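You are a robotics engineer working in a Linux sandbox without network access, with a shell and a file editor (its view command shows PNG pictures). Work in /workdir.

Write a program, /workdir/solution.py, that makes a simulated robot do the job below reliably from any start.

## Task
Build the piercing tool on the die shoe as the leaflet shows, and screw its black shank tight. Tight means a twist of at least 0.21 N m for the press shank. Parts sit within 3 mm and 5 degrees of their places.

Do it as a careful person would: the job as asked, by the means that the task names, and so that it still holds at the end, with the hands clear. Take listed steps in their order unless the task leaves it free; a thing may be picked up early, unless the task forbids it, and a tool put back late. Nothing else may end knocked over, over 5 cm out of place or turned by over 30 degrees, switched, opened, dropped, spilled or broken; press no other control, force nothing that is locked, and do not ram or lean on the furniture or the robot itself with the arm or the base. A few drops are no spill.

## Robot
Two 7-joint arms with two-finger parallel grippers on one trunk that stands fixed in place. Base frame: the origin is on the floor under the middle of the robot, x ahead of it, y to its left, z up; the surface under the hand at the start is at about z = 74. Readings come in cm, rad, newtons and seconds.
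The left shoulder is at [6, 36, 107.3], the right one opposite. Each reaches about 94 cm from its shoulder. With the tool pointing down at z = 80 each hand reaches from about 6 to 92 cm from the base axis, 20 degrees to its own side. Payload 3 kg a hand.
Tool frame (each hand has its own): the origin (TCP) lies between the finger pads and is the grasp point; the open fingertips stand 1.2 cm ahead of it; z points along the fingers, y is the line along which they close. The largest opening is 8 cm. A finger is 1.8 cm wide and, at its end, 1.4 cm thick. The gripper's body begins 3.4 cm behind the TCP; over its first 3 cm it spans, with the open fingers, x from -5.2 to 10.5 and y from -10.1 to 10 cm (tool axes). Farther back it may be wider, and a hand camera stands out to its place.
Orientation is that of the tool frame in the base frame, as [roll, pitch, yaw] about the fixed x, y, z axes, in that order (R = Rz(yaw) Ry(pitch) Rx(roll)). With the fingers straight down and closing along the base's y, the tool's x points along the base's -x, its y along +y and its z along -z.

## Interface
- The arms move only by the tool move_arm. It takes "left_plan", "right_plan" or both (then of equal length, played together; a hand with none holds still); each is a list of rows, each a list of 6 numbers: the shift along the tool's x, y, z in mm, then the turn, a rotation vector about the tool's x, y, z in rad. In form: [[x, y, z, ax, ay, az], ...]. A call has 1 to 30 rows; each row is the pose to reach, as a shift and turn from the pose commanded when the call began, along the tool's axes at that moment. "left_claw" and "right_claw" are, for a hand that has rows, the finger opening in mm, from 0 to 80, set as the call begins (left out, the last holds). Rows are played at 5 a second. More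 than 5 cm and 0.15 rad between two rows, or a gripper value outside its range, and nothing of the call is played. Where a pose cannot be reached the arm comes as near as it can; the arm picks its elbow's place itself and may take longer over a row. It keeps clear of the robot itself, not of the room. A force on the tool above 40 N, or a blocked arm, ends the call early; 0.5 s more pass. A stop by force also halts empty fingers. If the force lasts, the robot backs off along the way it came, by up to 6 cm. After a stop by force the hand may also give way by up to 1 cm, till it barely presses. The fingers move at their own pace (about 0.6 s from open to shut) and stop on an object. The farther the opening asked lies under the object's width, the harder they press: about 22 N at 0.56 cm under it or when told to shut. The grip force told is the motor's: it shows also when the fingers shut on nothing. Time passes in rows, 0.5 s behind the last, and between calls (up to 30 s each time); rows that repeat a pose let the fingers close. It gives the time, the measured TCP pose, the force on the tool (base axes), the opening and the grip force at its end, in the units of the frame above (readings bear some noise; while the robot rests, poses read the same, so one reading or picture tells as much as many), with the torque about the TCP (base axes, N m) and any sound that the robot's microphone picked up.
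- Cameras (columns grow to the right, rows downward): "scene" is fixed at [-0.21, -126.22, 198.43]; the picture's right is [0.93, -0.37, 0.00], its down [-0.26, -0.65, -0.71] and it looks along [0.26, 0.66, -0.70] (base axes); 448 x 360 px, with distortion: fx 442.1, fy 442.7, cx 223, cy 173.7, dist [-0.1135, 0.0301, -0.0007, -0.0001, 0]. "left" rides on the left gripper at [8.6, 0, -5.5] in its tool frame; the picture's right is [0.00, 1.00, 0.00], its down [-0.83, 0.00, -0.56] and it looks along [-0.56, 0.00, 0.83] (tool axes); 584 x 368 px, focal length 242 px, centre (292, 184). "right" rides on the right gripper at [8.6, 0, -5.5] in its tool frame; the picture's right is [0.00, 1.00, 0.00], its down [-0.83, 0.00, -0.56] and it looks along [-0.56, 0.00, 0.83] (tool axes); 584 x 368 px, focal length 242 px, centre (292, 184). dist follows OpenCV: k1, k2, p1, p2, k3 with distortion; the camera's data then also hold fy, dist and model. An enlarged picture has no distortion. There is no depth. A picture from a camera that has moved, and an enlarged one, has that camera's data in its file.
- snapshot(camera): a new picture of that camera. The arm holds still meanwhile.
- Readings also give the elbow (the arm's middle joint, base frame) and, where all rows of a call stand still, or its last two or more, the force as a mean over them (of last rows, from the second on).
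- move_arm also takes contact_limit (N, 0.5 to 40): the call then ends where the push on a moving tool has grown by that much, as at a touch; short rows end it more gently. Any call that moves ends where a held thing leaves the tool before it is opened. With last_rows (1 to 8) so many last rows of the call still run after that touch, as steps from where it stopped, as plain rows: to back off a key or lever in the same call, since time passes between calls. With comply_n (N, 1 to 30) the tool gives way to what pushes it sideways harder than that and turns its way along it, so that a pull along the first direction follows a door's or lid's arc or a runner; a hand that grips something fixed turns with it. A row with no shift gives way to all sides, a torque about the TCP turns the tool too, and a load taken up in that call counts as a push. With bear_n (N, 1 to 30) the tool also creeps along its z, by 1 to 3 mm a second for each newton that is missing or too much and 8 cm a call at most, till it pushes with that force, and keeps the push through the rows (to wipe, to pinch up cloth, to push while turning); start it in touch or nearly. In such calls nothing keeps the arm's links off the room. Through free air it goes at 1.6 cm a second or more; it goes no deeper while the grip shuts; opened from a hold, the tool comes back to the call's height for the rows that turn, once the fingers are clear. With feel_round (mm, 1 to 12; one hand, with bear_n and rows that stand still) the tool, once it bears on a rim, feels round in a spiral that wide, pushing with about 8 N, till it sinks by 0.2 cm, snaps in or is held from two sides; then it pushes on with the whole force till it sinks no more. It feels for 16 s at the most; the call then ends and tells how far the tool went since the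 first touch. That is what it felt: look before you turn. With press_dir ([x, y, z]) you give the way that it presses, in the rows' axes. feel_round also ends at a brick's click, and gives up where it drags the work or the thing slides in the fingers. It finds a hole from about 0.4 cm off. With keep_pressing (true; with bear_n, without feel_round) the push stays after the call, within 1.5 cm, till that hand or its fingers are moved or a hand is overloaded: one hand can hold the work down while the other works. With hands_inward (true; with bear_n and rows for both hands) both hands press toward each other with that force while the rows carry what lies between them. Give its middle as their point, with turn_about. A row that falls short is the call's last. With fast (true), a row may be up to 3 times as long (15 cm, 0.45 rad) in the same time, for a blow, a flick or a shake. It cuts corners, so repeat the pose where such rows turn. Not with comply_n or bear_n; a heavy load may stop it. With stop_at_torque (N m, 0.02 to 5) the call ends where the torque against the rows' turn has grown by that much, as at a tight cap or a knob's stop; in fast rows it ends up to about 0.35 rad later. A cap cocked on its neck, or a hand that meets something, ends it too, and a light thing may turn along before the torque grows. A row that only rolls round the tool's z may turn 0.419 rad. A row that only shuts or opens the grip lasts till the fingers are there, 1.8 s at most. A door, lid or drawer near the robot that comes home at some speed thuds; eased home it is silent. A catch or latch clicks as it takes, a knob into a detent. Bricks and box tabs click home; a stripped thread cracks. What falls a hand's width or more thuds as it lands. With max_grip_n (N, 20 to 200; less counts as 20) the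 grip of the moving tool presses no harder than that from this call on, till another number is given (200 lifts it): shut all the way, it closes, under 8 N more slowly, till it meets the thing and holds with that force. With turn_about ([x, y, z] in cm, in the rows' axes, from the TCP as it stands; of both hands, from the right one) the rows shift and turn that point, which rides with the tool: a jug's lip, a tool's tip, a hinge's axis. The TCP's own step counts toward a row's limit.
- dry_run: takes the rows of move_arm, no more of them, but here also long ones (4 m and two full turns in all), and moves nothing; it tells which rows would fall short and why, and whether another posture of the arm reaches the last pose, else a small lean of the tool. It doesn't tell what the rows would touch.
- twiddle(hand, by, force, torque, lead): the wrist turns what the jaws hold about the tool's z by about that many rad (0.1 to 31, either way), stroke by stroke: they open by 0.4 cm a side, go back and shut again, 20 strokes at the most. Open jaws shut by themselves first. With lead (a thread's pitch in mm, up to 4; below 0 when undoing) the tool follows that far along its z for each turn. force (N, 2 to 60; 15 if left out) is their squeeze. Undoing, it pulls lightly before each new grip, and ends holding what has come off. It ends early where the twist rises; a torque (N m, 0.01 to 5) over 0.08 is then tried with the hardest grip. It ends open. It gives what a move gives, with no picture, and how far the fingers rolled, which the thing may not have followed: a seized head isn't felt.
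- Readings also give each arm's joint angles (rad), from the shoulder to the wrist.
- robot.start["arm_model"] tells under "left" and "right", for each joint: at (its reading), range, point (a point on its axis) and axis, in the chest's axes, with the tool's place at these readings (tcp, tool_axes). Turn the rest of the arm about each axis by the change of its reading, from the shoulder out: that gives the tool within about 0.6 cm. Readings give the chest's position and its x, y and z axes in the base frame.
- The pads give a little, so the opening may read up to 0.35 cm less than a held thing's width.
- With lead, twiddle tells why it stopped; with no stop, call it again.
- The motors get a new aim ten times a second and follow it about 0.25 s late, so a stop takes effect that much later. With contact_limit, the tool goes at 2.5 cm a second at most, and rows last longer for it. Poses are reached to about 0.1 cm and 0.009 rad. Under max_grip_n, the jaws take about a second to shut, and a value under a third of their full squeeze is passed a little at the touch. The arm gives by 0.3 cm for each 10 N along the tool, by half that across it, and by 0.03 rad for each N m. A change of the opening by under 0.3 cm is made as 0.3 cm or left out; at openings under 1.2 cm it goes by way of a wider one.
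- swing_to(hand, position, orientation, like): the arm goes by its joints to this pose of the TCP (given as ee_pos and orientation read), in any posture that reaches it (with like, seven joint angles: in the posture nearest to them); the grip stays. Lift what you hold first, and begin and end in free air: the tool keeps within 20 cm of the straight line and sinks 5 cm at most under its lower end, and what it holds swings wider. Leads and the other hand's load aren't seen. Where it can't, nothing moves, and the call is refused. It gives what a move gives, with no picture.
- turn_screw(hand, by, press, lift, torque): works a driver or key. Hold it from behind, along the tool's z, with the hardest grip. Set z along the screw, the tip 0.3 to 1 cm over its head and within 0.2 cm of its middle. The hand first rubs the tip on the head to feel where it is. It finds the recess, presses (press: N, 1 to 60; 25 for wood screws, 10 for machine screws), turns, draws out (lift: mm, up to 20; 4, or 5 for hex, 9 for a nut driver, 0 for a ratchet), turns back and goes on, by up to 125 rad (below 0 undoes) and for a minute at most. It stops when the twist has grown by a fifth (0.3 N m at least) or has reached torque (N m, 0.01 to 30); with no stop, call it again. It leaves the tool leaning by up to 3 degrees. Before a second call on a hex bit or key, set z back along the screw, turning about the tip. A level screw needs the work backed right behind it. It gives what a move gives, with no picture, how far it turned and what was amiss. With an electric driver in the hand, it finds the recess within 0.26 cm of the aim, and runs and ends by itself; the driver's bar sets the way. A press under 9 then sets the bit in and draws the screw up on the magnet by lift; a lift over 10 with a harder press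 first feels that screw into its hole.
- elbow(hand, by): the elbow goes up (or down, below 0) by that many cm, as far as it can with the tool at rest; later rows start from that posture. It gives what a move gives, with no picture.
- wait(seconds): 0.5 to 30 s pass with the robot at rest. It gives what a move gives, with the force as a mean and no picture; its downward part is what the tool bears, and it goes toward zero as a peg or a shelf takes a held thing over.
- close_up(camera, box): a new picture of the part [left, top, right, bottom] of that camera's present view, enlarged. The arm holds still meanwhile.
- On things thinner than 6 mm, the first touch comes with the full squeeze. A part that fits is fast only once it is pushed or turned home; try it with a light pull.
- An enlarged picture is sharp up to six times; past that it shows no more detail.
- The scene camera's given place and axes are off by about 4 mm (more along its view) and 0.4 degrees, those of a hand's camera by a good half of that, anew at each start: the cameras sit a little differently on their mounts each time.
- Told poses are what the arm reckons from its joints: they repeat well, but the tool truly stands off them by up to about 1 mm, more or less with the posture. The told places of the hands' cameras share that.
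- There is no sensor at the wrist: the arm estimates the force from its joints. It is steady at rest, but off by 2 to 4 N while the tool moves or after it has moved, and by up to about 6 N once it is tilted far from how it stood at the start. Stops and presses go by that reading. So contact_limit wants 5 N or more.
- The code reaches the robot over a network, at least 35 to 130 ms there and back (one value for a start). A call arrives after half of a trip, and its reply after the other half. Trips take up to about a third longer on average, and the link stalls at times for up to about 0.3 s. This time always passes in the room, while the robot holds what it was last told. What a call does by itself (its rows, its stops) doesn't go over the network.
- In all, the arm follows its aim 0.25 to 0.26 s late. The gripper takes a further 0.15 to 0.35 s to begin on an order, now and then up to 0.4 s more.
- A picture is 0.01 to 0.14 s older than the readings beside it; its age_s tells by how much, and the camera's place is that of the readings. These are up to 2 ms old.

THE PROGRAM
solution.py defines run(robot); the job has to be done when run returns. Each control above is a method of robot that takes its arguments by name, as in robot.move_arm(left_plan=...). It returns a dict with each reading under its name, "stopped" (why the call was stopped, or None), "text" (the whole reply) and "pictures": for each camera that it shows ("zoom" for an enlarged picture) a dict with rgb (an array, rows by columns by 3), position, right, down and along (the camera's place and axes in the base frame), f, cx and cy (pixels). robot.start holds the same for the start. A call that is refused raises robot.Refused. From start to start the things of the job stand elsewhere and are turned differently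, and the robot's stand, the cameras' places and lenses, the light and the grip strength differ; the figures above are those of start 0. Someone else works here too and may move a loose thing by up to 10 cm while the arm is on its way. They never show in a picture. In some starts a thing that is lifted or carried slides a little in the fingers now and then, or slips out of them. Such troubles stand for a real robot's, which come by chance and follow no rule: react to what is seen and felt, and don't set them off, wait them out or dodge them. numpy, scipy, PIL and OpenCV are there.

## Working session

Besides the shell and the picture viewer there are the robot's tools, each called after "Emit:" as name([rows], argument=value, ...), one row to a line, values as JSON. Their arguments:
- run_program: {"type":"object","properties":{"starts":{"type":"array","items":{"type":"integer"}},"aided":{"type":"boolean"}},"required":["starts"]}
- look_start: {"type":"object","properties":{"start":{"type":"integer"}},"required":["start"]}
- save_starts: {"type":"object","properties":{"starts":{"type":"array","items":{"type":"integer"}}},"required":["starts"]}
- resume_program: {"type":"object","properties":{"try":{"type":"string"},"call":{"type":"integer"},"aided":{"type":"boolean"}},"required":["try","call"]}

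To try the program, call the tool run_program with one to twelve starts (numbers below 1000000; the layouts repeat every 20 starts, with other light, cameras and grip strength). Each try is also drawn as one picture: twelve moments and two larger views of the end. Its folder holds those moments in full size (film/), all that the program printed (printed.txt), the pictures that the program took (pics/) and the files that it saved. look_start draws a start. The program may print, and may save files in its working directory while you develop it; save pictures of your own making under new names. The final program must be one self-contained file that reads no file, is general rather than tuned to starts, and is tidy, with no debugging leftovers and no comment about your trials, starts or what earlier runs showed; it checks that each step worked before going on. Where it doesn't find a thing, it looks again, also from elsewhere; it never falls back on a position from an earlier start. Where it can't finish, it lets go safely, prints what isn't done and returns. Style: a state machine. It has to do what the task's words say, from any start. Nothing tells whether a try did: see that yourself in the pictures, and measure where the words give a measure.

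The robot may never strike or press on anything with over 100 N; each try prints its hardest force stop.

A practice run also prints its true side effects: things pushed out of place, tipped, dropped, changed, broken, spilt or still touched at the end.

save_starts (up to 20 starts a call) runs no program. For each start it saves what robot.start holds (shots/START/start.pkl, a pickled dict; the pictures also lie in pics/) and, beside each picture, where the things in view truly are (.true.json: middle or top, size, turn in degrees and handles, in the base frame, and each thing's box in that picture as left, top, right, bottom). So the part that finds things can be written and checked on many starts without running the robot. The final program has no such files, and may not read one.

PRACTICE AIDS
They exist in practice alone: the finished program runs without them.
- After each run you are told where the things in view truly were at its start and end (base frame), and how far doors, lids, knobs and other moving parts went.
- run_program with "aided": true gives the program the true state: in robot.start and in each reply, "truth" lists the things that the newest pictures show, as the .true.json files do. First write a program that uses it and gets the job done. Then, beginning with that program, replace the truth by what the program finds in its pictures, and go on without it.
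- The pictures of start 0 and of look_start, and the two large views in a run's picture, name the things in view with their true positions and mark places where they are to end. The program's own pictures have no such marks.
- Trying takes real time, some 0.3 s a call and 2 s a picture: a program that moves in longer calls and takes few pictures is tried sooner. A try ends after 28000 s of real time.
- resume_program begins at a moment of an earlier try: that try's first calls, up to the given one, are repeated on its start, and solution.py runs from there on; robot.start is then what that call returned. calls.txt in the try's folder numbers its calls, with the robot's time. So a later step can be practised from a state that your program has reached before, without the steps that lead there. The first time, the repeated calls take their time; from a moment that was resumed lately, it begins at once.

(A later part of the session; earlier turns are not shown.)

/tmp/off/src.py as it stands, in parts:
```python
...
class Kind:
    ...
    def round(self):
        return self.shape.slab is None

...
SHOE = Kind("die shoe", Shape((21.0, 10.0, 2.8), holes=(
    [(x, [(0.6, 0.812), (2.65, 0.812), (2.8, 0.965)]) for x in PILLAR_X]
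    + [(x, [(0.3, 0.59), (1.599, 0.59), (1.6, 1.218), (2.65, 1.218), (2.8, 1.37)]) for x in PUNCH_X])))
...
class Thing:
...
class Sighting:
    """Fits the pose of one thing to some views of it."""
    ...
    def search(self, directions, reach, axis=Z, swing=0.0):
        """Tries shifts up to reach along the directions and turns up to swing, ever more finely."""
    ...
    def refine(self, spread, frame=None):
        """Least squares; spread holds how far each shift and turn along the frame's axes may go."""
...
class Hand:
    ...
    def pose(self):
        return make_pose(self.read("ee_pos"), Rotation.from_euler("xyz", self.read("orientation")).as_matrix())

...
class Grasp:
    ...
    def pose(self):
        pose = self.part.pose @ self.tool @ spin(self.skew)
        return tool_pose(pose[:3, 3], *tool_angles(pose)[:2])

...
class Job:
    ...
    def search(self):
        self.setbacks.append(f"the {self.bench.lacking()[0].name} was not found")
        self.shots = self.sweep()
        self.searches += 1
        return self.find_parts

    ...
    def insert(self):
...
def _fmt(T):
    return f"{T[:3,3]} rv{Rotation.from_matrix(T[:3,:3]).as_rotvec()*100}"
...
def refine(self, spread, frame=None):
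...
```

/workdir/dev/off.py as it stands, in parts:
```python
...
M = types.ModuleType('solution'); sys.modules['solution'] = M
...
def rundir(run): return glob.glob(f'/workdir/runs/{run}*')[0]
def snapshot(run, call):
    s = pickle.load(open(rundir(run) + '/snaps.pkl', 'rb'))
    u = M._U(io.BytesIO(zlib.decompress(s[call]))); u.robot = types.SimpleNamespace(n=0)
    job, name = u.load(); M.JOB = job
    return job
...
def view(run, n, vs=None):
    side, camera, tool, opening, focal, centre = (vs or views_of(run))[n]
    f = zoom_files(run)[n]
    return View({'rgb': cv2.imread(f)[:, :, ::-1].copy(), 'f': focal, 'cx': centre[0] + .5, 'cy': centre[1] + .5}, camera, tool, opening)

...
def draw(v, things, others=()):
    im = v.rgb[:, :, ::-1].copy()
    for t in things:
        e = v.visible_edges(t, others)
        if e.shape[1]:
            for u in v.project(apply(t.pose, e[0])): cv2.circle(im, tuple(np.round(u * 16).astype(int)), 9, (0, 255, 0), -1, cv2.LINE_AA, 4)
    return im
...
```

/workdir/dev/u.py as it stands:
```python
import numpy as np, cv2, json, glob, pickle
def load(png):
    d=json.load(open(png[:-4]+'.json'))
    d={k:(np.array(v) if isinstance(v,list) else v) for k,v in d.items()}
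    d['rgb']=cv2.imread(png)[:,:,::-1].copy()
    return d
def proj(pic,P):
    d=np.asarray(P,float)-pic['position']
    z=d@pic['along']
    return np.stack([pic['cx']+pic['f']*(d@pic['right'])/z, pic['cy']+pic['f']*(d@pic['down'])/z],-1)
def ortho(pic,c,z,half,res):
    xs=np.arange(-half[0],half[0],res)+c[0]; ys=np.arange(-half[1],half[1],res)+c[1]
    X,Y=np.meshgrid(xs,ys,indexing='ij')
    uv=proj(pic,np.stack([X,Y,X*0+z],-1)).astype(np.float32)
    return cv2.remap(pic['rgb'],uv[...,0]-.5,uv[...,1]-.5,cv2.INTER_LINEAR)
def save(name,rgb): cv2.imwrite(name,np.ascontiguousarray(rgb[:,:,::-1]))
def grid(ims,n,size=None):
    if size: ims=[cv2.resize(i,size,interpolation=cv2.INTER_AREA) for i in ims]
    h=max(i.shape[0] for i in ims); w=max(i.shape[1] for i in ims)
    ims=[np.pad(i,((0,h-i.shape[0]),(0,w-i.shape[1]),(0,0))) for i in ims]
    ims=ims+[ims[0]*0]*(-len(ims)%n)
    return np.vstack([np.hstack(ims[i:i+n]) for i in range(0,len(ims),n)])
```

```bash
cd /workdir && sed -n 331,640p src/f_job.py; cat dev/hooks.py; cat dev/off.py
```

```text
        """The pose over a grasp from which the part is first measured."""
        (x, y, z), (yaw, pitch, _) = grasp.pose[:3, 3], tool_angles(grasp.pose)
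        return tool_pose((x, y, max(self.bench.top + 15, z + 7)), yaw, max(0, pitch))

    def approach(self):
        self.hand.set_fingers(self.grasp.opening)
        self.travel(self.lookout(self.grasp))
        self.measure(self.part, 1.0)
        return self.drag if self.grasp.aim == DRAG else self.take

    def drag(self):
        """Draws a part that no finger fits beside into the open, with the fingertips on its top."""
        hand, part, pose = self.hand, self.part, self.grasp.pose
        shift = self.bench.way_out(self.grasp)
        if shift is None:
            raise Setback(f"the {part.kind.name} is boxed in")
        self.go(shifted(pose, Z))
        hand.move(shifted(pose, -0.45 * Z), shift=0.25, settle=1)
        self.go(shifted(hand.aim, shift), shift=0.5)
        part.pose = shifted(part.pose, shift)
        self.go(shifted(hand.aim, 3 * Z), raised_to(hand.aim, self.bench.top + 17.5), settle=1)
        return self.next_step

    def take(self):
        hand, part = self.hand, self.part
        self.go(shifted(self.grasp.pose, 4.5 * Z), settle=1)
        self.measure(part, 0.5)
        pose = self.grasp.pose
        self.go(shifted(pose, 3 * Z))
        self.go(pose, shift=0.5, contact_limit=12)
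        hand.set_fingers(0, max_grip_n=20 if part.kind is SPRING else 200)
        self.grip = squared(part.kind, inverse(hand.pose @ spin(-self.grasp.skew)) @ part.pose)
        if not self.holding():
            raise Setback(f"the fingers missed the {part.kind.name}")
        self.go(shifted(hand.aim, 3.5 * Z), shift=0.8)
        return self.carry if self.grasp.aim == SEAT else self.put_down

    # ---- putting

    def let_go(self, slacks=(SLACK,)):
        hand = self.hand
        for slack in slacks:
            hand.set_fingers(self.grasp.width + slack)
        self.grip = None
        back = hand.pose @ make_pose(-2 * Z)
        self.go(back, raised_to(back, max(self.bench.top + 17.5, back[2, 3] + 4)), shift=2.5, settle=1)

    def put_down(self):
        """Sets the part down where it can be taken well: upright if it was scooped up, else as it was."""
        hand, part = self.hand, self.part
        across = abs(self.grip[2, 2]) < 0.7
        if not across:      # a part held across shows the camera little but its end
            self.measure_grip()
        lying = across and self.grasp.aim != STAND
        if self.grasp.aim == STAND and self.grip[0, 2] < 0:
            self.grip = self.grip @ part.kind.reversal
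        for pose in self.best_spots(lying) + [part.pose] * (self.grasp.aim == MOVE):
            tool = self.setting_down(pose)
            if self.reaches(tool):
                self.tried.append((hand, tool))
                self.travel(shifted(tool, 1.2 * Z))
                hand.move(shifted(tool, -0.18 * Z), shift=0.25, contact_limit=8)
                part.pose = pose
                self.let_go((SLACK, SLACK + 1.0) if lying else (SLACK,))
                return self.next_step
        raise Setback(f"there is no room to put the {part.kind.name} down")

    def best_spots(self, lying):
        """Poses on the table for the held part, by how well it can be set down there and taken up again."""
        hand, kind, bench = self.hand, self.part.kind, self.bench
        options = []
        for cost, pose in bench.spots(self.part, lying):
            cost += sum(0.5 for _, before in self.tried if norm((pose - before)[:2, 3]) < 8)
            again = tool_pose(pose[:3, 3], heading(-pose[:3, 2]), SCOOP)
            foreseen = lying and min(other.strain(again) for other in self.hands)
            options.append((cost + hand.strain(pose @ inverse(self.grip)) + foreseen, cost, pose))
        things, rated = self.others + bench.finished_tool(kind), []
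        for _, cost, pose in sorted(options, key=lambda option: option[0])[:600]:
            tool = self.setting_down(pose)
            cost += bench.crowding(tool, self.grasp.width + SLACK, self.others, 0.8) + bench.effort(hand, tool)
            if cost < np.inf:
                later = bench.free_grasps(Thing(kind, pose), things, useful_grasps)
                again = min([grasp.cost + bench.effort(other, grasp.pose)
                             for grasp, other in product(later, self.hands) if grasp.aim != MOVE] + [9])
                rated.append((cost + again, cost + again < 3, pose))
            if sum(good for _, good, _ in rated) == 25:
                break
        return [pose for *_, pose in sorted(rated, key=lambda option: option[0])[:60]]

    def setting_down(self, pose):
        """The tool pose that sets the held part down there; a short part is left to settle by itself."""
        tool = pose @ inverse(self.grip)
        if apply(tool, gripper_skin(4.0))[:, 2].min() < self.bench.top + 0.3 and tool_angles(tool)[1] > 0.9:
            tool = tool_pose(tool[:3, 3], tool_angles(tool)[0], 0.87)
        return shifted(tool, max(0, self.bench.top + 0.15 - apply(tool, gripper_skin(4.0))[:, 2].min()) * Z)

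    def seat(self):
        """Where the part of the present step belongs."""
        kind, x = self.steps[0]
        seat = self.bench.seat(kind, x)
        if kind in (PUNCH, SHANK):
            seat[:2, 3] += (self.bench.all_of(HOLDER)[0].pose - self.bench.shoe.pose)[:2, 3]
        return seat

    def home(self):
        """The tool pose in which the held part sits in its seat."""
        return self.seat() @ spin(self.spin) @ inverse(self.grip)

    def entry(self):
        """The tool pose in which the held part first meets its hole or pillar."""
        return shifted(self.home(), (self.part.kind.entry - self.part.kind.seat) * Z)

    def carry(self):
        hand, kind, bench = self.hand, self.part.kind, self.bench
        options = []
        for self.spin in np.arange(24) * np.pi / 12 if kind.round else (0, np.pi):
            pose = bench.lowest_clear(self.home(), kind, self.others)
            cost = bench.crowding(pose, kind.width + SLACK, self.others, 0.2) + hand.strain(pose) + pose[2, 3]
            if cost < np.inf and abs(tool_angles(pose)[1]) < 0.25:
                options.append((cost + 0.3 * abs(tool_angles(pose)[0]), self.spin, pose))
        for _, self.spin, pose in sorted(options, key=lambda option: option[0]):
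            over = shifted(self.entry(), 2.0 * Z)
            if self.reaches(over, pose):
                self.travel(over)
                return self.line_up
        return self.put_down

    def line_up(self):
        """Brings the part just over its hole or pillar."""
        before = self.grip
        if not self.measure_grip():
            raise Setback(f"the {self.part.kind.name} is not seen in the fingers")
        slide = as_step(self.grip @ inverse(before))
        if norm(slide[:3]) > 0.5 or norm(slide[3:]) > 0.06:
            self.setbacks.append(f"the {self.part.kind.name} slides in the fingers")
            return self.carry
        self.go(shifted(self.entry(), 1.1 * Z))
        self.go(shifted(self.entry(), 0.4 * Z))
        return self.set_on if self.part.kind is SHANK else self.insert

    def depth(self, pose):
        """How far the part of the present step, in this pose, is in its hole or on its pillar."""
        kind = self.part.kind
        return self.seat()[2, 3] + kind.entry - kind.seat - pose[2, 3]

    def engaged(self, pose):
        """Whether a part with a tight fit stands straight and deep enough to be pressed home."""
        return pose[2, 2] > np.cos(0.08) and self.depth(pose) > {BUTTON: 0.42, PILLAR: 1.2}.get(self.part.kind, np.inf)

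    def insert(self):
        hand, part = self.hand, self.part
        end = self.bench.lowest_clear(self.home(), part.kind, self.others)
        hand.move(end, shift=0.2 if part.kind is BUTTON else 0.35, contact_limit=8 if part.kind is BUTTON else 12)
        held = hand.pose @ self.grip
        if part.kind is BUTTON and self.depth(held) > 0.05 and not self.engaged(held):      # caught on its chamfer
            hand.command([hand.aim] * 2, bear_n=14, feel_round=2)
            held = hand.pose @ self.grip
        if not self.holding():
            raise Setback(f"the {part.kind.name} slipped out")
        tight, short = self.engaged(held), hand.pose[2, 3] - end[2, 3]
        if not tight and (short > 0.4 or part.kind is BUTTON):
            return self.back_off
        part.pose = self.seat()
        self.let_go()
        return self.press if part.kind is BUTTON or tight and held[2, 3] > part.pose[2, 3] + 0.1 else self.check

    def back_off(self):
        """Lifts a part that did not go in, to line it up anew; every other time it is gripped anew, too."""
        self.go(raised_to(self.hand.aim, self.entry()[2, 3] + 2.0), shift=0.8, settle=1)
        self.setbacks.append(f"the {self.part.kind.name} does not go in")
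        return self.line_up if len(self.setbacks) % 3 else self.put_down

    def press(self):
        """Pushes a tight part home with the shut fingertips, slowly, since it creeps in."""
        hand, part = self.hand, self.part
        top = apply(self.seat(), part.kind.shape.height * Z)
        home = tool_pose(top + FINGERTIP * Z, tool_angles(hand.aim)[0])
        hand.set_fingers(0)
        self.travel(shifted(home, 1.5 * Z))
        hand.move(shifted(home, 0.3 * Z), shift=0.15, settle=2)
        for _ in range(16):
            force, short = np.array(hand.read("ft_force")), hand.pose[2, 3] - home[2, 3]
            if norm(force) > (20 if short < 0.08 else 34) or short < -0.4 or hand.reading["stopped"]:
                break
            yielding = 0.012 * (force - np.clip(force, -3, 3))[:2]
            hand.move(shifted(hand.aim, np.r_[yielding, -0.18 if short > 0.25 and force[2] < 25 else -0.12]), settle=3)
        self.go(shifted(home, 2 * Z), raised_to(home, max(self.bench.top + 17.5, home[2, 3] + 4)), settle=1)
        hand.set_fingers(part.kind.width + SLACK)
        if abs(short) > 0.2:
            raise Setback(f"the {part.kind.name} could not be pressed home")
        return self.check

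    def height_over_seat(self):
        """Looks for the part in or over its seat and updates its pose."""
        part = self.part
        seat = Thing(part.kind, self.seat())
        sighting = Sighting(seat, self.look_at(seat), self.others).search([Z], 2.0).search([X, Y, Z], 0.15)
        sighting.refine([0.05, 0.05, 0.2, 0.01, 0.01, 0.005 * (not part.kind.round)])
        if sighting.score < SEEN:
            raise Setback(f"the {part.kind.name} is not in its place")
        part.pose = sighting.pose
        return part.pose[2, 3] - seat.pose[2, 3]

    def check(self):
        if self.height_over_seat() > 0.3:
            raise Setback(f"the {self.part.kind.name} is not home")
        self.part.built_in = True
        self.steps.pop(0)
        self.setbacks, self.tried = [], []
        return self.next_step

    # ---- screwing

    def set_on(self):
        """Sets the shank on its stud."""
        hand, entry = self.hand, self.entry()
        hand.move(shifted(entry, -1.3 * Z), shift=0.15, contact_limit=7)
        if entry[2, 3] - hand.pose[2, 3] < 0.3 or not self.holding():
            return self.back_off
        self.part.pose = raised_to(self.seat(), (hand.pose @ self.grip)[2, 3])
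        return self.screw

    def straddle(self):
        """Puts the open fingers round the shank on its stud, with the tool's axis along the thread."""
        hand = self.hand
        pose = tool_pose(np.r_[self.seat()[:2, 3], self.part.pose[2, 3] + SHANK.grip], tool_angles(hand.aim)[0])
        hand.set_fingers(SHANK.width + SPARE)
        self.grip = None
        if norm((pose - hand.pose)[:3, 3]) > 2:
            self.travel(shifted(pose, 3 * Z))
        self.go(pose, shift=0.5, contact_limit=12, settle=1)

    def twiddle(self, way, torque):
        """Turns the shank in or out; returns the twist at which that ended, 0 if it still ran freely."""
        hand = self.hand
        hand.note(self.robot.twiddle(hand=hand.side, by=31 * way, force=22, torque=torque, lead=THREAD_PITCH * way))
        if "rose to the torque" in hand.reading["text"]:
            return torque
        slip = re.search(r"at about ([0-9.]+) N m", hand.reading["text"])
        return float(slip[1]) if slip else 0.0

    def screw(self):
        """Turns the shank in until the twist has been felt twice."""
        self.straddle()
        felt = 0
        for _ in range(6):
            felt += felt < 2 and self.twiddle(1, TWIST) > TIGHT
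        self.let_go()
        if self.height_over_seat() > 0.3 and felt:
            return self.unscrew
        if felt < 2:
            raise Setback("the press shank did not get tight")
        return self.check

    def unscrew(self):
        """Takes a shank off again that jammed before it was home."""
        self.straddle()
        self.grip = inverse(tool_pose(SHANK.grip * Z))
        for _ in range(4):
            if not self.holding():
                self.twiddle(-1, 2 * TWIST)
        self.go(shifted(self.hand.aim, 1.5 * Z), shift=0.5, contact_limit=10)
        raise Setback("the press shank jammed on its thread")

    # ---- when something goes wrong

    def recover(self):
        """Gets the hand clear and takes a fresh look round the place where it was."""
        hand, bench = self.hand, self.bench
        if any(hand.shoe is None for hand in self.hands):
            return self.survey
        if self.holding():
            self.hand.move(shifted(hand.aim, 1.5 * Z), shift=1.0)
            return self.put_down
        if self.grasp:
            hand.set_fingers(max(hand.opening, self.grasp.opening))
            bench.things = [thing for thing in bench.things if thing is not self.part or thing.built_in]
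            self.lost = self.part if self.grip is None else Thing(self.part.kind, hand.pose @ self.grip)
        self.grasp = self.grip = None
        self.shots = self.look_round(hand.pose[:3, 3])
        return self.find_parts

    def give_up(self):
        print("Not done:", ", ".join(kind.name for kind, _ in self.steps), "-", self.setbacks[-1])
        if self.holding():
            self.hand.move(raised_to(self.hand.aim, self.bench.top + 1.5), shift=0.4, contact_limit=8)
            self.let_go()
        return self.finish

    def finish(self):
        self.park(self.hand)


def run(robot):
    Job(robot).run()


# ======================================================================= dev hooks
import pickle, time, traceback, sys
np.set_printoptions(precision=2, suppress=True, linewidth=200)
_LOG = open('log.txt', 'w')
_SIGHT = []
def log(*a):
    print(*a, file=_LOG, flush=True)
def _fmt(T):
    return f"{T[:3,3]} rv{Rotation.from_matrix(T[:3,:3]).as_rotvec()*100}"
class Spy:
    def __init__(s, robot):
        s.r = robot; s.start = robot.start; s.Refused = robot.Refused; s.n = 0; s.truth = robot.start.get('truth'); s.t = 0
    def __getattr__(s, name):
        f = getattr(s.r, name)
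        def call(**k):
            try: o = f(**k)
            except s.Refused as e: log('REFUSED', name, e); print('refused', e); s.n += 1; raise
            s.n += 1
            if o.get('truth'): s.truth = o['truth']
            s.t = o.get('time', s.t)
            side = k.get('hand') or ('left' if 'left_plan' in k else 'right')
            opts = {a: b for a, b in k.items() if not a.endswith('_plan')}
            if name == 'dry_run':
                if 'every row' not in o['text']: log(f'    #{s.n} dry {side}', o['text'][:150])
            elif name in ('close_up', 'snapshot'):
                for p in o['pictures'].values(): p['n'] = s.n; p['truth'] = o.get('truth')
            else:
                extra = [l for l in o['text'].split('\n') if not l.startswith(('time', 'left_', 'right_', 'chest', 'stops so far', 'left joints', 'right joints'))]
                extra = [l.replace('; the commanded pose now lies on the row\'s line, as far along as the tool got', '').replace('the force on the tool changed by as much as was asked', 'contact') for l in extra]
                T = make_pose(o[side + '_ee_pos'], Rotation.from_euler('xyz', o[side + '_orientation']).as_matrix())
                log(f"    #{s.n} {o['time']:.0f}s {name if name!='move_arm' else ''} {side[0]} {opts or ''} p{T[:3,3]} a{tool_angles(T)*(1,100,100)} F{np.array(o[side+'_ft_force'])} T{np.array(o[side+'_torque'])} o{o[side+'_opening']} g{o[side+'_gripper_force']} el{o[side+'_elbow'][2]:.0f}", *extra)
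            return o
        return call
_refine = Sighting.refine
def refine(self, spread, frame=None):
    before = self.__dict__.get('first')
    out = _refine(self, spread, frame)
    if sys._getframe(1).f_code.co_name not in ('calibrate', 'fit'):
        d = self.pose[:3, 3] - self.first[:3, 3]
        rv = Rotation.from_matrix(self.pose[:3, :3] @ inverse(self.first[:3, :3])).as_rotvec()
        log(f"  SEE {sys._getframe(1).f_code.co_name} {self.kind.name} sc {self.score:.2f} n {[e.shape[1] for _, e in self.shown]} at {self.pose[:3,3]} d {d} r {rv*100}")
        for k, (v, e) in enumerate(self.shown[:2]):
            im = v.rgb[:, :, ::-1].copy()
            for u in v.project(apply(self.pose, e[0])): cv2.circle(im, tuple(np.round(u * 16).astype(int)), 14, (0, 255, 0), -1, cv2.LINE_AA, 4)
            cv2.putText(im, f"{JOB.robot.n} {sys._getframe(1).f_code.co_name} {self.score:.2f}", (3, 18), 0, .6, (255, 255, 0), 2)
            cv2.imwrite(f'fit_{JOB.robot.n:04d}_{k}.jpg', im)
    return out
Sighting.refine = refine
_sinit = Sighting.__init__
def sinit(self, thing, *a, **k):
    self.first = thing.pose; _sinit(self, thing, *a, **k)
Sighting.__init__ = sinit
_cal = Hand.calibrate
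def cal(self, *a):
    ok = _cal(self, *a); log('CAL', self.side, ok, 'mount', self.mount[:3, 3], 'off', self.offset, 'lens', _fmt(self.lens), 'shoe', _fmt(self.shoe) if ok else None); return ok
Hand.calibrate = cal
_mg = Job.measure_grip
def mg(self, *a):
    g = self.grip.copy(); ok = _mg(self, *a)
    log('  GRIP', self.grip[:3, 3], 'was', g[:3, 3], 'turn', Rotation.from_matrix(self.grip[:3, :3] @ g[:3, :3].T).as_rotvec() * 100)
    return ok
Job.measure_grip = mg
_view_of = Hand.view_of
VIEWS = []
def view_of(self, picture):
    v = _view_of(self, picture); VIEWS.append((picture.get('n'), self.side, v.camera, v.tool, v.opening, v.focal, v.centre)); return v
Hand.view_of = view_of
NAMES = {'guide pillar': PILLAR, 'die button': BUTTON, 'bronze pillar collar': COLLAR, 'red rubber spring': SPRING, 'piercing punch': PUNCH, 'yellow stripper plate': STRIPPER,
         'punch plate': HOLDER, 'blue top plate': TOP, 'press shank': SHANK, 'die shoe': SHOE, 'pillar block': BLOCK, 'leaflet': LEAFLET}
def true_thing(t):
    k = NAMES[t['name']]; yaw = np.radians(t['yaw'])
    if k is LEAFLET:
        R = turn(yaw, 0, np.radians(60)); foot = np.array([t['centre'][0], t['centre'][1], 74]) - turn(yaw) @ (0, 9.65, 0)
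        return Thing(k, make_pose(foot + R @ (0, 15.3, -8), R))
    R = turn(yaw, np.radians(t['tilt']))
    return Thing(k, make_pose(np.array(t['centre']) - R[:, 2] * k.shape.height / 2, R))
import io, base64, zlib
RESUME = None
class _P(pickle.Pickler):
    def persistent_id(s, o):
        if isinstance(o, Kind): return ('g', [k for k, v in globals().items() if v is o][0])
        if isinstance(o, Spy): return ('robot',)
        if isinstance(o, type) and globals().get(o.__name__) is o and o.__module__ == Job.__module__: return ('g', o.__name__)
        if isinstance(o, np.ndarray) and o.size > 100000: return ('zeros', o.shape)
class _U(pickle.Unpickler):
    def persistent_load(s, p):
        return globals()[p[1]] if p[0] == 'g' else s.robot if p[0] == 'robot' else np.zeros(p[1], np.uint8)
SNAPS = {}
def snap(job, state):
    b = io.BytesIO(); _P(b, 4).dump((job, state.__name__)); SNAPS.setdefault(job.robot.n, zlib.compress(b.getvalue()))
def run(robot):
    global JOB
    spy = Spy(robot)
    if RESUME:
        u = _U(io.BytesIO(zlib.decompress(base64.b64decode(RESUME[1])))); u.robot = spy; spy.n = RESUME[0]
        job, name = u.load(); state = getattr(job, name)
        spy.start = {**job.hands[0].reading, **robot.start, 'pictures': {h.side: h.whole_view for h in job.hands}}
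        for k, v in Job(spy).__dict__.items(): job.__dict__.setdefault(k, v)
        if isinstance(job.lost, list): job.lost = job.lost[0] if job.lost else None
        for h in job.hands:
            for k, v in Hand(spy, h.side).__dict__.items(): h.__dict__.setdefault(k, v)
            if 'left_ee_pos' in robot.start: h.reading = robot.start
    else:
        job = Job(spy); state = job.survey
    JOB = job
    t0 = time.time()
    try:
        while state:
            log(f'STATE {state.__name__} {job.part.kind.name + " " + job.grasp.aim if job.part else ""} #{job.robot.n} real {time.time()-t0:.0f} cpu {time.process_time():.0f}')
            snap(job, state)
            if STOP and STOP(job, state): break
            state = job.step(state) if hasattr(job, 'step') else state()
    except Exception as e:
        log(traceback.format_exc()); print('FAILED', repr(e))
    pickle.dump(VIEWS, open('views.pkl', 'wb')); pickle.dump(SNAPS, open('snaps.pkl', 'wb'))
_ts = Bench.take_stock
def ts(self, *a, **k):
    before = list(self.things); d = _ts(self, *a, **k)
    nm = lambda t: f"{t.kind.name.split()[-1]}{'L' * bool(t.lying)}{t.middle.round(1).tolist()}".replace(' ', '')
    if before[1:]: log('  STOCK gone', *[nm(t) for t in before if t not in self.things], 'new', *[nm(t) for t in self.things if t not in before], 'doubts', *[nm(t) for t in d[:4]])
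    return d
Bench.take_stock = ts
_id = Bench.identify
def idf(self, views, place, *a):
    before = list(self.things); ok = _id(self, views, place, *a)
    log('  IDENT', place.round(1), *[f"{t.kind.name} {t.middle.round(1)} axis {t.pose[:3, 2]}" for t in self.things if t not in before])
    return ok
Bench.identify = idf
STOP = lambda job, state: len(job.setbacks) > 6
_Sinit = Setback.__init__
def _si(self, *a): _Sinit(self, *a); log('SETBACK', *a)
Setback.__init__ = _si

def _wrap_step(self, state):
    def inner():
        try: return state()
        except ValueError: log(traceback.format_exc()); raise
    return _step(self, state if state in (self.give_up, self.finish) else inner)
_step = Job.step; Job.step = _wrap_step
"""offline helper: exec the current sources, load state snapshots"""
import glob, os, pickle, zlib, io, sys, numpy as np
os.makedirs('/tmp/off', exist_ok=True); os.chdir('/tmp/off')
sys.path.insert(0, '/workdir/dev')
import types
M = types.ModuleType('solution'); sys.modules['solution'] = M
_src = ''.join(open(f).read() for f in sorted(glob.glob('/workdir/src/[a-z]_*.py'))) + open('/workdir/dev/hooks.py').read()
open('/tmp/off/src.py', 'w').write(_src)
exec(compile(_src, '/tmp/off/src.py', 'exec'), M.__dict__)
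globals().update({k: v for k, v in M.__dict__.items() if not k.startswith('__')})
def rundir(run): return glob.glob(f'/workdir/runs/{run}*')[0]
def snapshot(run, call):
    s = pickle.load(open(rundir(run) + '/snaps.pkl', 'rb'))
    u = M._U(io.BytesIO(zlib.decompress(s[call]))); u.robot = types.SimpleNamespace(n=0)
    job, name = u.load(); M.JOB = job
    return job
import cv2
def views_of(run):
    d = rundir(run); out = {}
    for n, side, camera, tool, opening, focal, centre in pickle.load(open(d + '/views.pkl', 'rb')):
        out[n] = (side, camera, tool, opening, focal, centre)
    return out
def view(run, n, vs=None):
    side, camera, tool, opening, focal, centre = (vs or views_of(run))[n]
    f = zoom_files(run)[n]
    return View({'rgb': cv2.imread(f)[:, :, ::-1].copy(), 'f': focal, 'cx': centre[0] + .5, 'cy': centre[1] + .5}, camera, tool, opening)

def zoom_files(run):
    d = rundir(run)
    calls = [int(l.split()[0]) for l in open(d + '/calls.txt') if 'close_up' in l]
    files = sorted(glob.glob(d + '/pics/*_zoom.png'), key=lambda f: int(os.path.basename(f).split('_')[0]))
    return dict(zip(calls[::-1], files[::-1]))
def survey(run, calibrated=True):
    """the survey views of a run and the true things"""
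    d = rundir(run); sv = pickle.load(open(d + '/survey.pkl', 'rb')); vs = {}
    for n, *rest in pickle.load(open(d + '/views.pkl', 'rb')):
        if calibrated or n not in vs: vs[n] = rest
    truth = {}
    for _, n, tr in sv:
        for t in tr or []: truth[t['name'], round(t['centre'][0]), round(t['centre'][1])] = t
    return [view(run, n, vs) for _, n, _ in sv], [true_thing(t) for t in truth.values() if t['name'] in NAMES], list(truth.values())
def draw(v, things, others=()):
    im = v.rgb[:, :, ::-1].copy()
    for t in things:
        e = v.visible_edges(t, others)
        if e.shape[1]:
            for u in v.project(apply(t.pose, e[0])): cv2.circle(im, tuple(np.round(u * 16).astype(int)), 9, (0, 255, 0), -1, cv2.LINE_AA, 4)
    return im
from u import grid
def sweep_views(run, lo=0, hi=29):
    vs = views_of(run)
    return [view(run, n, vs) for n in sorted(vs) if lo <= n <= hi]
Sighting.refine = M._refine
def stock_case(run, call, hi):
    """the bench of the state at this call, and the views taken up to hi"""
    job = snapshot(run, call); b = job.bench
    if job.part is not None and not job.part.built_in: b.things = [t for t in b.things if t is not job.part]
    return b, sweep_views(run, call + 1, hi)
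def nm(t): return f"{t.kind.name.split()[-1]}{'L' * bool(t.lying)}{t.middle.round(1).tolist()}t{np.degrees(np.arccos(np.clip(t.pose[2,2],-1,1))):.0f}".replace(' ', '')
Bench.take_stock = M._ts
```

```bash
cd /workdir && head -90 runs/047_start104/log.txt | cut -c1-220; grep -h "^CAL" runs/047_*/log.txt | cut -c1-220
```

```text
STATE survey  #0 real 0 cpu 0
    #1 3s  l  p[ 38.03  61.86 109.32] a[ 0.   -0.2   0.16] F[-0.4 -0.9 -0.5] T[-0.07  0.02 -0.13] o7.99 g0.0 el139
    #2 7s  r  p[ 37.99 -62.09 109.3 ] a[0.   0.   0.36] F[ 0.1  0.3 -0.5] T[-0.06 -0.03  0.03] o7.99 g0.1 el137
    #3 8s  l  p[ 37.95  61.98 109.31] a[ 0.   -0.2   0.16] F[-0.2 -1.6 -0.9] T[ 0.19 -0.07  0.03] o7.99 g0.0 el139
    #4 11s  l  p[ 38.56  35.92 105.45] a[-0.01 41.7  -0.16] F[ 0.4 -0.3 -0.6] T[-0.06 -0.02  0.04] o7.99 g0.2 el140
    #6 12s  l  p[ 50.97  35.89 106.61] a[ 0.   25.3   0.36] F[ 0.  -1.2 -1.5] T[ 0.09 -0.01 -0.07] o7.99 g0.1 el140
    #8 14s  l  p[ 61.15  35.98 107.82] a[ 0.    8.2  -0.04] F[-0.6 -1.  -0.6] T[ 0.09 -0.17 -0.1 ] o7.99 g0.0 el138
    #10 16s  l  p[ 61.14  11.9  107.91] a[0.   8.   0.36] F[ 0.2 -0.2 -1.4] T[ 0.11 -0.04 -0.08] o7.99 g0.0 el137
    #12 18s  l  p[ 51.    11.96 106.61] a[ 0.   25.1  -0.16] F[-0.4 -0.1 -0.9] T[ 0.03 -0.03 -0.02] o7.99 g0.0 el139
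    #14 20s  l  p[ 38.65  11.99 105.46] a[ 0.   41.9  -0.04] F[-0.1 -1.  -0.3] T[ 0.19 -0.05 -0.13] o7.99 g0.0 el140
    #16 24s  l  p[ 38.08  61.95 109.25] a[-0.    0.   -0.06] F[ 0.9 -1.1 -1.2] T[ 0.03 -0.04 -0.05] o7.99 g0.2 el139
    #17 24s  r  p[ 38.02 -62.06 109.28] a[0.   0.   0.16] F[-0.4 -0.1  0.3] T[ 0.15 -0.13 -0.2 ] o7.99 g0.0 el137
    #18 27s  r  p[ 38.73 -35.94 105.56] a[-0.   41.9  -0.16] F[-1.1 -0.9 -0.6] T[ 0.21 -0.07 -0.02] o7.99 g0.1 el139
    #20 28s  r  p[ 51.07 -35.99 106.68] a[-0.   25.    0.04] F[-1.3 -0.5 -0.6] T[-0.07 -0.08 -0.07] o7.99 g0.1 el140
    #22 30s  r  p[ 61.23 -35.97 107.9 ] a[-0.    8.2  -0.36] F[-0.4 -0.5  1.2] T[ 0.05 -0.17 -0.05] o7.99 g0.1 el138
    #24 32s  r  p[ 61.14 -11.98 107.93] a[0.   8.1  0.16] F[-0.5 -0.3  1.2] T[ 0.13 -0.04 -0.17] o7.99 g0.1 el137
    #26 34s  r  p[ 51.04 -12.07 106.63] a[ 0.   25.1  -0.06] F[-1.1  0.3 -0.3] T[ 0.09  0.04 -0.04] o7.99 g0.1 el139
    #28 36s  r  p[ 38.7  -12.05 105.57] a[-0.   41.9   0.16] F[-1.4 -0.9  0. ] T[ 0.18 -0.09 -0.22] o7.99 g0.0 el140
STATE calibrate  #29 real 35 cpu 7
    #30 44s  r  p[41.61 -4.73 91.98] a[ 0.72 54.8   0.16] F[-0.3  0.6  0.1] T[ 0.    0.06 -0.24] o7.99 g0.1 el135
    #33 49s  r  p[41.56 -4.73 91.04] a[ 2.32  0.2  -0.06] F[-0.1 -0.9  0.1] T[ 0.11  0.07 -0.13] o7.99 g0.1 el138
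    #36 52s  r  p[41.58 -4.72 86.02] a[ 0.72  0.2  -0.16] F[-0.3 -0.2  0.7] T[-0.02 -0.16 -0.21] o7.99 g0.0 el137
    #39 56s  r  p[41.53 -4.75 90.98] a[-0.38 -0.5   0.04] F[ 1.  -0.4 -1.4] T[ 0.07  0.17 -0.01] o7.99 g0.0 el138
    #42 59s  r  p[41.54 -4.7  91.  ] a[  0.72 -19.7   -0.26] F[ 1.  -0.2  0.4] T[ 0.16  0.14 -0.02] o7.99 g0.1 el139
CAL right True mount [ 8.56 -0.01 -5.45] off [-0.07  0.07 -0.09] lens [-0.12  0.25 -0.05] rv[ 0.21 -0.02 -0.21] shoe [41.93 -4.98 73.97] rv[  -0.      0.   -156.95]
    #45 65s  r  p[ 37.97 -62.08 109.2 ] a[ 0.   -0.2   0.56] F[0.2 1.  0.3] T[ 0.05 -0.01 -0.1 ] o7.99 g0.0 el136
    #46 70s  l  p[41.87 -5.05 92.  ] a[-0.85 54.9   0.04] F[ 1.9 -1.   0.1] T[ 0.19  0.06 -0.23] o7.99 g0.1 el131
    #49 74s  l  p[42.   -5.05 90.99] a[-2.46  0.    0.36] F[-0.2 -0.5 -1.3] T[-0.08 -0.16  0.  ] o7.99 g0.1 el136
    #52 78s  l  p[41.86 -4.95 85.98] a[-0.85 -0.4   0.16] F[ 1.5 -1.7  0.2] T[0.23 0.03 0.09] o7.99 g0.2 el134
    #55 81s  l  p[41.92 -5.02 91.02] a[0.25 0.   0.46] F[ 0.3 -1.1 -0.3] T[0.2  0.02 0.03] o7.99 g0.0 el136
    #58 84s  l  p[41.92 -4.97 91.02] a[ -0.85 -19.9    0.16] F[-0.8 -0.8 -1.2] T[ 0.07 -0.11  0.07] o7.99 g0.2 el137
CAL left True mount [ 8.57  0.   -5.46] off [-0.05  0.09  0.01] lens [ 0.35  0.18 -0.31] rv[-0.49 -0.94  0.77] shoe [41.96 -4.83 73.94] rv[   0.04    0.05 -158.65]
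STATE find_parts  #60 real 92 cpu 12
STATE inspect  #60 real 210 cpu 45
    #61 115s  l {'left_claw': 80.0} p[41.92 -4.97 91.02] a[ -0.85 -19.9    0.16] F[-1.  -0.7 -1.1] T[ 0.06 -0.14  0.04] o7.99 g0.0 el137
    #62 116s  l  p[41.96 -4.91 99.94] a[ -0.85 -19.7    0.16] F[ 0.2 -0.8 -1.3] T[ 0.02 -0.02 -0.04] o7.99 g0.1 el139
    #63 118s  l  p[50.18 -1.67 99.81] a[-0.   34.7  -0.36] F[ 0.3 -0.3 -0.9] T[-0.04  0.   -0.08] o7.99 g0.2 el135
    #65 120s  l  p[58.58  7.4  99.42] a[-0.   42.2  -0.26] F[-0.3 -0.8 -1.4] T[ 0.01 -0.12 -0.24] o7.99 g0.1 el132
    #67 122s  l  p[ 50.5   16.39 100.17] a[ 0.   30.2  -0.04] F[ 1.1 -0.7 -0.2] T[ 0.1   0.   -0.18] o7.99 g0.2 el138
  IDENT [58.4  7.4 74.7] bronze collar [58.6  7.4 74.9] axis [ 0. -0.  1.]
STATE inspect  #68 real 307 cpu 87
    #69 153s  l {'left_claw': 80.0} p[ 50.51  16.37 100.17] a[ 0.   30.2  -0.04] F[ 1.  -0.8 -0.2] T[ 0.1  -0.01 -0.18] o7.99 g0.1 el138
    #70 153s  l  p[ 50.51  16.37 100.17] a[ 0.   30.2  -0.04] F[ 1.  -0.8 -0.2] T[ 0.13 -0.02 -0.17] o7.99 g0.0 el138
    #71 155s  l  p[ 47.27  10.24 101.81] a[ 0.   35.1   0.16] F[ 0.2 -0.8  0.3] T[ 0.1  -0.01 -0.04] o7.99 g0.0 el138
    #73 156s  l  p[ 55.78  19.25 101.32] a[-0.   42.1  -0.36] F[ 0.  -1.1 -0.7] T[ 0.09 -0.23 -0.15] o7.99 g0.1 el136
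    #75 158s  l  p[ 47.74  28.25 102.07] a[-0.   30.   -0.06] F[-1.  -1.  -0.2] T[ 0.19 -0.26 -0.1 ] o7.99 g0.1 el140
  IDENT [47.8 19.3 80.7] guide pillar [49.9 23.7 81. ] axis [0. 0. 1.]
STATE inspect  #76 real 364 cpu 120
    #77 190s  l {'left_claw': 80.0} p[ 47.73  28.32 102.05] a[-0.   30.   -0.06] F[-0.8 -0.5 -0.1] T[ 0.24 -0.27 -0.04] o7.99 g0.1 el140
    #78 190s  l  p[ 47.73  28.32 102.05] a[-0.   30.   -0.06] F[-0.7 -0.5 -0.1] T[ 0.22 -0.27 -0.06] o7.99 g0.1 el140
    #79 192s  l  p[ 47.22  10.28 101.79] a[-0.   34.8  -0.36] F[-0.7 -0.5 -0.6] T[ 0.04 -0.26 -0.02] o7.99 g0.1 el138
    #81 194s  l  p[ 55.69  19.28 101.37] a[-0.   41.9   0.04] F[-0.3 -1.3 -0.8] T[ 0.2  -0.18 -0.21] o7.99 g0.2 el136
    #83 196s  l  p[ 47.67  28.23 102.1 ] a[-0.   30.    0.16] F[-0.8 -0.1 -0.5] T[-0.06 -0.29 -0.02] o7.99 g0.0 el140
  IDENT [47.8 19.3 80.7]
STATE inspect  #84 real 420 cpu 154
    #85 226s  l {'left_claw': 80.0} p[ 47.68  28.21 102.1 ] a[-0.   30.    0.36] F[-0.8  0.  -0.6] T[-0.07 -0.3   0.02] o7.99 g0.0 el140
    #86 227s  l  p[ 47.68  28.21 102.1 ] a[-0.   30.    0.36] F[-0.7 -0.1 -0.6] T[-0.06 -0.29  0.01] o7.99 g0.1 el140
    #87 229s  l  p[50.19 23.98 99.88] a[-0.   35.1  -0.56] F[ 0.1 -1.2 -0.8] T[ 0.08 -0.11 -0.08] o7.99 g0.1 el139
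    #89 230s  l  p[58.58 33.04 99.52] a[ 0.   42.1  -0.16] F[-1.4 -1.1  0.1] T[ 0.01 -0.38 -0.16] o7.99 g0.1 el136
    #91 232s  l  p[ 50.44  41.96 100.27] a[-0.   30.2   0.06] F[-0.2 -0.9 -0.8] T[ 0.2  -0.32  0.06] o7.99 g0.0 el139
  IDENT [53.  33.  74.7] bronze collar [52.8 32.9 74.8] axis [ 0. -0.  1.]
STATE inspect  #92 real 481 cpu 192
    #93 265s  l  p[ 38.02  61.86 109.31] a[0.   0.2  0.36] F[ 0.  -0.1 -0.6] T[-0.04 -0.12 -0.16] o7.99 g0.0 el139
    #94 265s  r {'right_claw': 80.0} p[ 37.99 -62.09 109.16] a[ 0.   -0.2   0.36] F[ 0.3 -0.5  1. ] T[ 0.06 -0.1  -0.11] o7.99 g0.1 el136
    #95 266s  r  p[ 37.99 -62.09 109.16] a[ 0.   -0.2   0.36] F[ 0.3 -0.4  1. ] T[ 0.05 -0.11 -0.11] o7.99 g0.0 el136
    #96 272s  r  p[38.4  31.85 99.91] a[-0.   35.3  -0.36] F[-1.3 -0.8  0.9] T[-0.07 -0.12 -0.03] o7.99 g0.1 el118
    #98 274s  r  p[46.73 22.76 99.42] a[-0.   41.9  -0.06] F[-1.5 -0.7  0.3] T[ 0.18 -0.1  -0.06] o7.99 g0.1 el122
    #100 275s  r  p[ 38.68  13.77 100.25] a[ 0.   30.3   0.06] F[0.  0.3 0.2] T[ 0.   -0.07 -0.02] o7.99 g0.1 el135
  IDENT [28.  22.8 77.1] piercing punch [28.1 22.6 77.2] axis [ 0. -0.  1.]
STATE inspect  #101 real 514 cpu 198
    #102 286s  r  p[ 37.84 -61.97 109.17] a[-0.    0.    1.06] F[0.8 0.3 1. ] T[ 0.12 -0.03  0.  ] o7.99 g0.1 el136
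    #103 288s  l {'left_claw': 80.0} p[ 37.92  61.9  109.32] a[0.   0.   0.36] F[ 0.2  0.1 -1.4] T[0.06 0.07 0.03] o7.99 g0.0 el139
    #104 288s  l  p[ 37.92  61.9  109.31] a[0.   0.2  0.36] F[ 0.1  0.1 -1.4] T[0.06 0.05 0.02] o7.99 g0.0 el139
    #105 291s  l  p[ 42.03  21.76 100.02] a[ 0.   34.5  -0.16] F[ 0.9  0.3 -1.8] T[-0.11  0.24 -0.1 ] o7.99 g0.1 el140
    #107 293s  l  p[50.5  30.81 99.51] a[-0.   41.7  -0.36] F[-0.1 -1.2 -1.4] T[ 0.01 -0.14 -0.1 ] o7.99 g0.0 el139
    #109 294s  l  p[ 42.4  39.8 100.3] a[-0.   30.   -0.16] F[ 0.4 -1.2 -0.6] T[ 0.15 -0.16 -0.05] o7.99 g0.0 el140
  IDENT [43.8 30.8 77.1] piercing punch [43.7 30.8 77.2] axis [0. 0. 1.]
STATE inspect  #110 real 554 cpu 223
    #111 320s  l {'left_claw': 80.0} p[ 42.42  39.79 100.3 ] a[-0.   30.2  -0.16] F[ 0.5 -1.3 -0.5] T[ 0.16 -0.16 -0.05] o7.99 g0.1 el140
    #112 321s  l  p[ 42.42  39.79 100.3 ] a[-0.   30.2  -0.16] F[ 0.5 -1.3 -0.5] T[ 0.15 -0.14 -0.06] o7.99 g0.1 el140
    #113 325s  l  p[ 38.17 -14.43  99.84] a[ 0.   35.1  -0.16] F[ 1.6 -0.2 -1.1] T[ 0.04  0.1  -0.16] o7.99 g0.0 el134
    #115 326s  l  p[46.63 -5.38 99.44] a[-0.   42.1  -0.06] F[-0.5 -1.1  0.2] T[ 0.09 -0.17 -0.14] o7.99 g0.0 el134
    #117 328s  l  p[ 38.6    3.63 100.12] a[ 0.   30.2   0.16] F[ 0.8 -1.4 -1.3] T[ 0.14 -0.02 -0.11] o7.99 g0.1 el139
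  IDENT [26.3 -5.4 75.3] press shank [27.5 -5.6 76.1] axis [-0.15 -0.02  0.99]
STATE inspect  #118 real 593 cpu 241
    #119 350s  l  p[ 37.91  61.93 109.48] a[-0.   -0.3  -0.56] F[ 1.  -1.6 -0.3] T[ 0.17  0.03 -0.09] o7.99 g0.0 el139
    #120 350s  r {'right_claw': 80.0} p[ 37.91 -62.04 109.24] a[-0.    0.2   0.56] F[ 0.  -0.4  1.2] T[-0.01  0.01  0.1 ] o7.99 g0.1 el136
    #121 351s  r  p[ 37.91 -62.04 109.24] a[-0.    0.2   0.56] F[ 0.  -0.4  1.2] T[-0.01  0.    0.1 ] o7.99 g0.0 el136
    #122 353s  r  p[ 50.13 -52.23  99.82] a[-0.   35.1  -0.56] F[-0.5 -0.1 -0.3] T[-0.03 -0.12 -0.22] o7.99 g0.0 el138
    #124 355s  r  p[ 58.53 -61.22  99.5 ] a[ 0.   42.1  -0.36] F[-0.8  0.3 -0.4] T[ 0.11 -0.03 -0.19] o7.99 g0.1 el132
CAL right True mount [ 8.57  0.   -5.42] off [ 0.13  0.07 -0.11] lens [ 0.21 -0.02 -0.22] rv[-0.05 -0.03 -0.42] shoe [ 41.99 -15.    74.  ] rv[  -0.01    0.01 -156.95]
CAL left True mount [ 8.57 -0.01 -5.49] off [ 0.13  0.05 -0.02] lens [ 0.18  0.12 -0.19] rv[0.61 0.1  0.67] shoe [ 41.98 -14.97  73.95] rv[  -0.01    0.01 -157.26]
CAL right True mount [ 8.57  0.01 -5.48] off [-0.11  0.05 -0.15] lens [-0.03  0.19 -0.03] rv[-0.11 -0.05 -0.02] shoe [47.    4.99 74.01] rv[   0.01    0.01 -157.08]
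CAL left True mount [ 8.58 -0.01 -5.43] off [-0.07  0.1   0.04] lens [0.18 0.23 0.01] rv[ 0.41 -0.04 -0.14] shoe [47.    5.01 73.97] rv[  -0.01    0.01 -156.93]
CAL right True mount [ 8.56 -0.01 -5.47] off [-0.11 -0.07 -0.14] lens [ 0.07  0.06 -0.13] rv[-0.11 -0.51 -0.05] shoe [47.02  0.08 74.  ] rv[   0.01    0.01 -157.35]
CAL left True mount [ 8.56 -0.   -5.43] off [-0.12 -0.01  0.05] lens [ 0.09 -0.08 -0.14] rv[ 0.04  0.   -0.14] shoe [47.03  0.02 73.96] rv[   0.02    0.02 -156.83]
CAL right True mount [ 8.55 -0.01 -5.46] off [-0.11  0.03 -0.1 ] lens [0.13 0.03 0.38] rv[-0.57 -0.27  0.15] shoe [42.01 -5.07 73.98] rv[ -0.02   0.02 156.85]
CAL left True mount [ 8.58  0.01 -5.46] off [-0.06  0.05  0.  ] lens [ 0.02 -0.26 -0.01] rv[-0.49  0.15  0.07] shoe [41.97 -5.05 73.97] rv[ -0.02   0.02 156.98]
CAL right True mount [ 8.56 -0.01 -5.45] off [-0.07  0.07 -0.09] lens [-0.12  0.25 -0.05] rv[ 0.21 -0.02 -0.21] shoe [41.93 -4.98 73.97] rv[  -0.      0.   -156.95]
CAL left True mount [ 8.57  0.   -5.46] off [-0.05  0.09  0.01] lens [ 0.35  0.18 -0.31] rv[-0.49 -0.94  0.77] shoe [41.96 -4.83 73.94] rv[   0.04    0.05 -158.65]
CAL right True mount [ 8.55 -0.   -5.55] off [-0.04  0.11 -0.21] lens [-0.04  0.01  0.01] rv[ 0.02 -0.09 -0.  ] shoe [52.04 -5.   74.07] rv[   0.01    0.01 -157.06]
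CAL left True mount [ 8.56  0.01 -5.45] off [0.05 0.12 0.02] lens [0.31 0.13 0.26] rv[-0.21  0.11  0.17] shoe [51.98 -5.03 73.97] rv[  -0.     -0.   -157.04]
CAL right True mount [ 8.57 -0.01 -5.49] off [-0.14 -0.   -0.17] lens [-0.26 -0.13 -0.09] rv[-0.02 -0.05  0.3 ] shoe [52.05 -5.05 74.03] rv[  -0.01    0.   -157.45]
CAL left True mount [ 8.56 -0.   -5.44] off [-0.13  0.06  0.03] lens [ 0.03 -0.03 -0.06] rv[ 0.16  0.19 -0.07] shoe [51.91 -5.   73.85] rv[  -0.03   -0.   -157.17]
CAL right True mount [ 8.56 -0.01 -5.42] off [ 0.03 -0.13 -0.12] lens [ 0.22 -0.17  0.42] rv[ 0.1  -0.16 -0.02] shoe [47.03  5.   74.04] rv[   0.01    0.01 -157.54]
CAL left True mount [ 8.56 -0.01 -5.45] off [-0.03 -0.12  0.03] lens [-0.02 -0.12  0.06] rv[ 0.27 -0.45 -0.06] shoe [46.98  5.05 73.98] rv[   0.03    0.04 -157.42]
CAL right True mount [ 8.56 -0.   -5.49] off [ 0.12  0.04 -0.15] lens [ 0.38  0.12 -0.5 ] rv[-0.01 -0.22  0.44] shoe [56.99 -9.98 73.98] rv[   0.03    0.04 -157.23]
CAL left True mount [ 8.59 -0.01 -5.5 ] off [ 0.14 -0.02 -0.02] lens [-0.06 -0.25  0.25] rv[ 0.08  0.15 -0.26] shoe [56.96 -9.98 74.  ] rv[   0.05    0.06 -156.87]
CAL right True mount [ 8.57 -0.   -5.46] off [ 0.02  0.12 -0.13] lens [-0.22  0.09 -0.24] rv[-0.24 -0.31  0.35] shoe [62.   -4.99 73.99] rv[   0.01    0.02 -157.15]
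CAL left True mount [ 8.54 -0.01 -5.43] off [0.06 0.13 0.04] lens [ 0.11 -0.07  0.32] rv[-0.06 -0.19  0.01] shoe [62.   -5.01 73.98] rv[   0.01    0.02 -157.09]
```

```bash
cd /workdir && cat > t13.py <<'EOF'
import sys; sys.path.insert(0, '/workdir/dev')
from off import *
def cal_views(run):
    d = rundir(run); vs = {}
    for n, *rest in pickle.load(open(d + '/views.pkl', 'rb')):
        vs.setdefault(n, rest)
    snaps = sorted(pickle.load(open(d + '/snaps.pkl', 'rb')))
    lo, hi = snaps[1], snaps[2]
    out = {}
    for n in sorted(vs):
        if lo < n <= hi: out.setdefault(vs[n][0], []).append(view(run, n, vs))
    return snapshot(run, lo).bench.shoe.pose, snapshot(run, hi), out
if __name__ == '__main__':
    run = sys.argv[1]
    guess, job, vs = cal_views(run)
    shoe = job.hands[1].shoe
    ims = []
    for v in vs['left']:
        s = Sighting(Thing(SHOE, shoe), [v]).search([X, Y], 1.0, Z, 0.02)
        a = s.pose.copy(), s.score
        s.search([X, Y, Z], 0.5).refine([0.2, 0.2, 0.3, 0.01, 0.01, 0.01])
        print(M._fmt(a[0]), round(a[1], 2), '->', M._fmt(s.pose), round(s.score, 2), s.shown[0][1].shape)
        ims.append(draw(v, [Thing(SHOE, s.pose)]))
    cv2.imwrite('/workdir/pics/m.png', np.vstack([np.hstack(ims[i:i+2]) for i in range(0, 10, 2)]))
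EOF
python3 t13.py 047_start104
```

```text
[41.69 -4.67 73.97] rv[  -0.      0.   -157.16] 0.78 -> [41.72 -4.64 73.69] rv[   0.44    0.29 -157.35] 0.83 (2, 283, 3)
[41.69 -4.53 73.97] rv[  -0.      0.   -157.66] 0.76 -> [41.71 -4.64 73.66] rv[   0.35    0.64 -157.34] 0.77 (2, 253, 3)
[42.   -4.6  73.97] rv[  -0.      0.   -158.66] 0.8 -> [41.92 -4.63 73.55] rv[   0.55    0.45 -157.26] 0.86 (2, 264, 3)
[42.03 -4.49 73.97] rv[  -0.      0.   -156.61] 0.74 -> [41.9  -4.66 73.5 ] rv[   0.35    0.39 -157.28] 0.84 (2, 259, 3)
[41.57 -4.84 73.97] rv[  -0.      0.   -159.37] 0.57 -> [41.75 -4.95 73.55] rv[  -0.07    0.37 -157.78] 0.78 (2, 267, 3)
[41.59 -4.61 73.97] rv[  -0.      0.   -157.79] 0.78 -> [41.77 -4.94 73.52] rv[   0.29    0.69 -157.5 ] 0.88 (2, 208, 3)
[41.74 -5.13 73.97] rv[  -0.      0.   -158.11] 0.67 -> [41.91 -5.02 73.57] rv[   0.03    0.68 -157.6 ] 0.79 (2, 254, 3)
[41.75 -4.91 73.97] rv[  -0.      0.   -157.58] 0.61 -> [41.93 -5.01 73.52] rv[   0.01    0.49 -157.53] 0.8 (2, 257, 3)
[41.66 -4.9  73.97] rv[  -0.      0.   -157.53] 0.62 -> [41.8  -4.99 73.53] rv[   0.23    0.54 -157.63] 0.77 (2, 272, 3)
[41.72 -4.7  73.97] rv[  -0.      0.   -159.95] 0.68 -> [41.82 -5.01 73.47] rv[   0.2     0.34 -157.68] 0.84 (2, 245, 3)
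```

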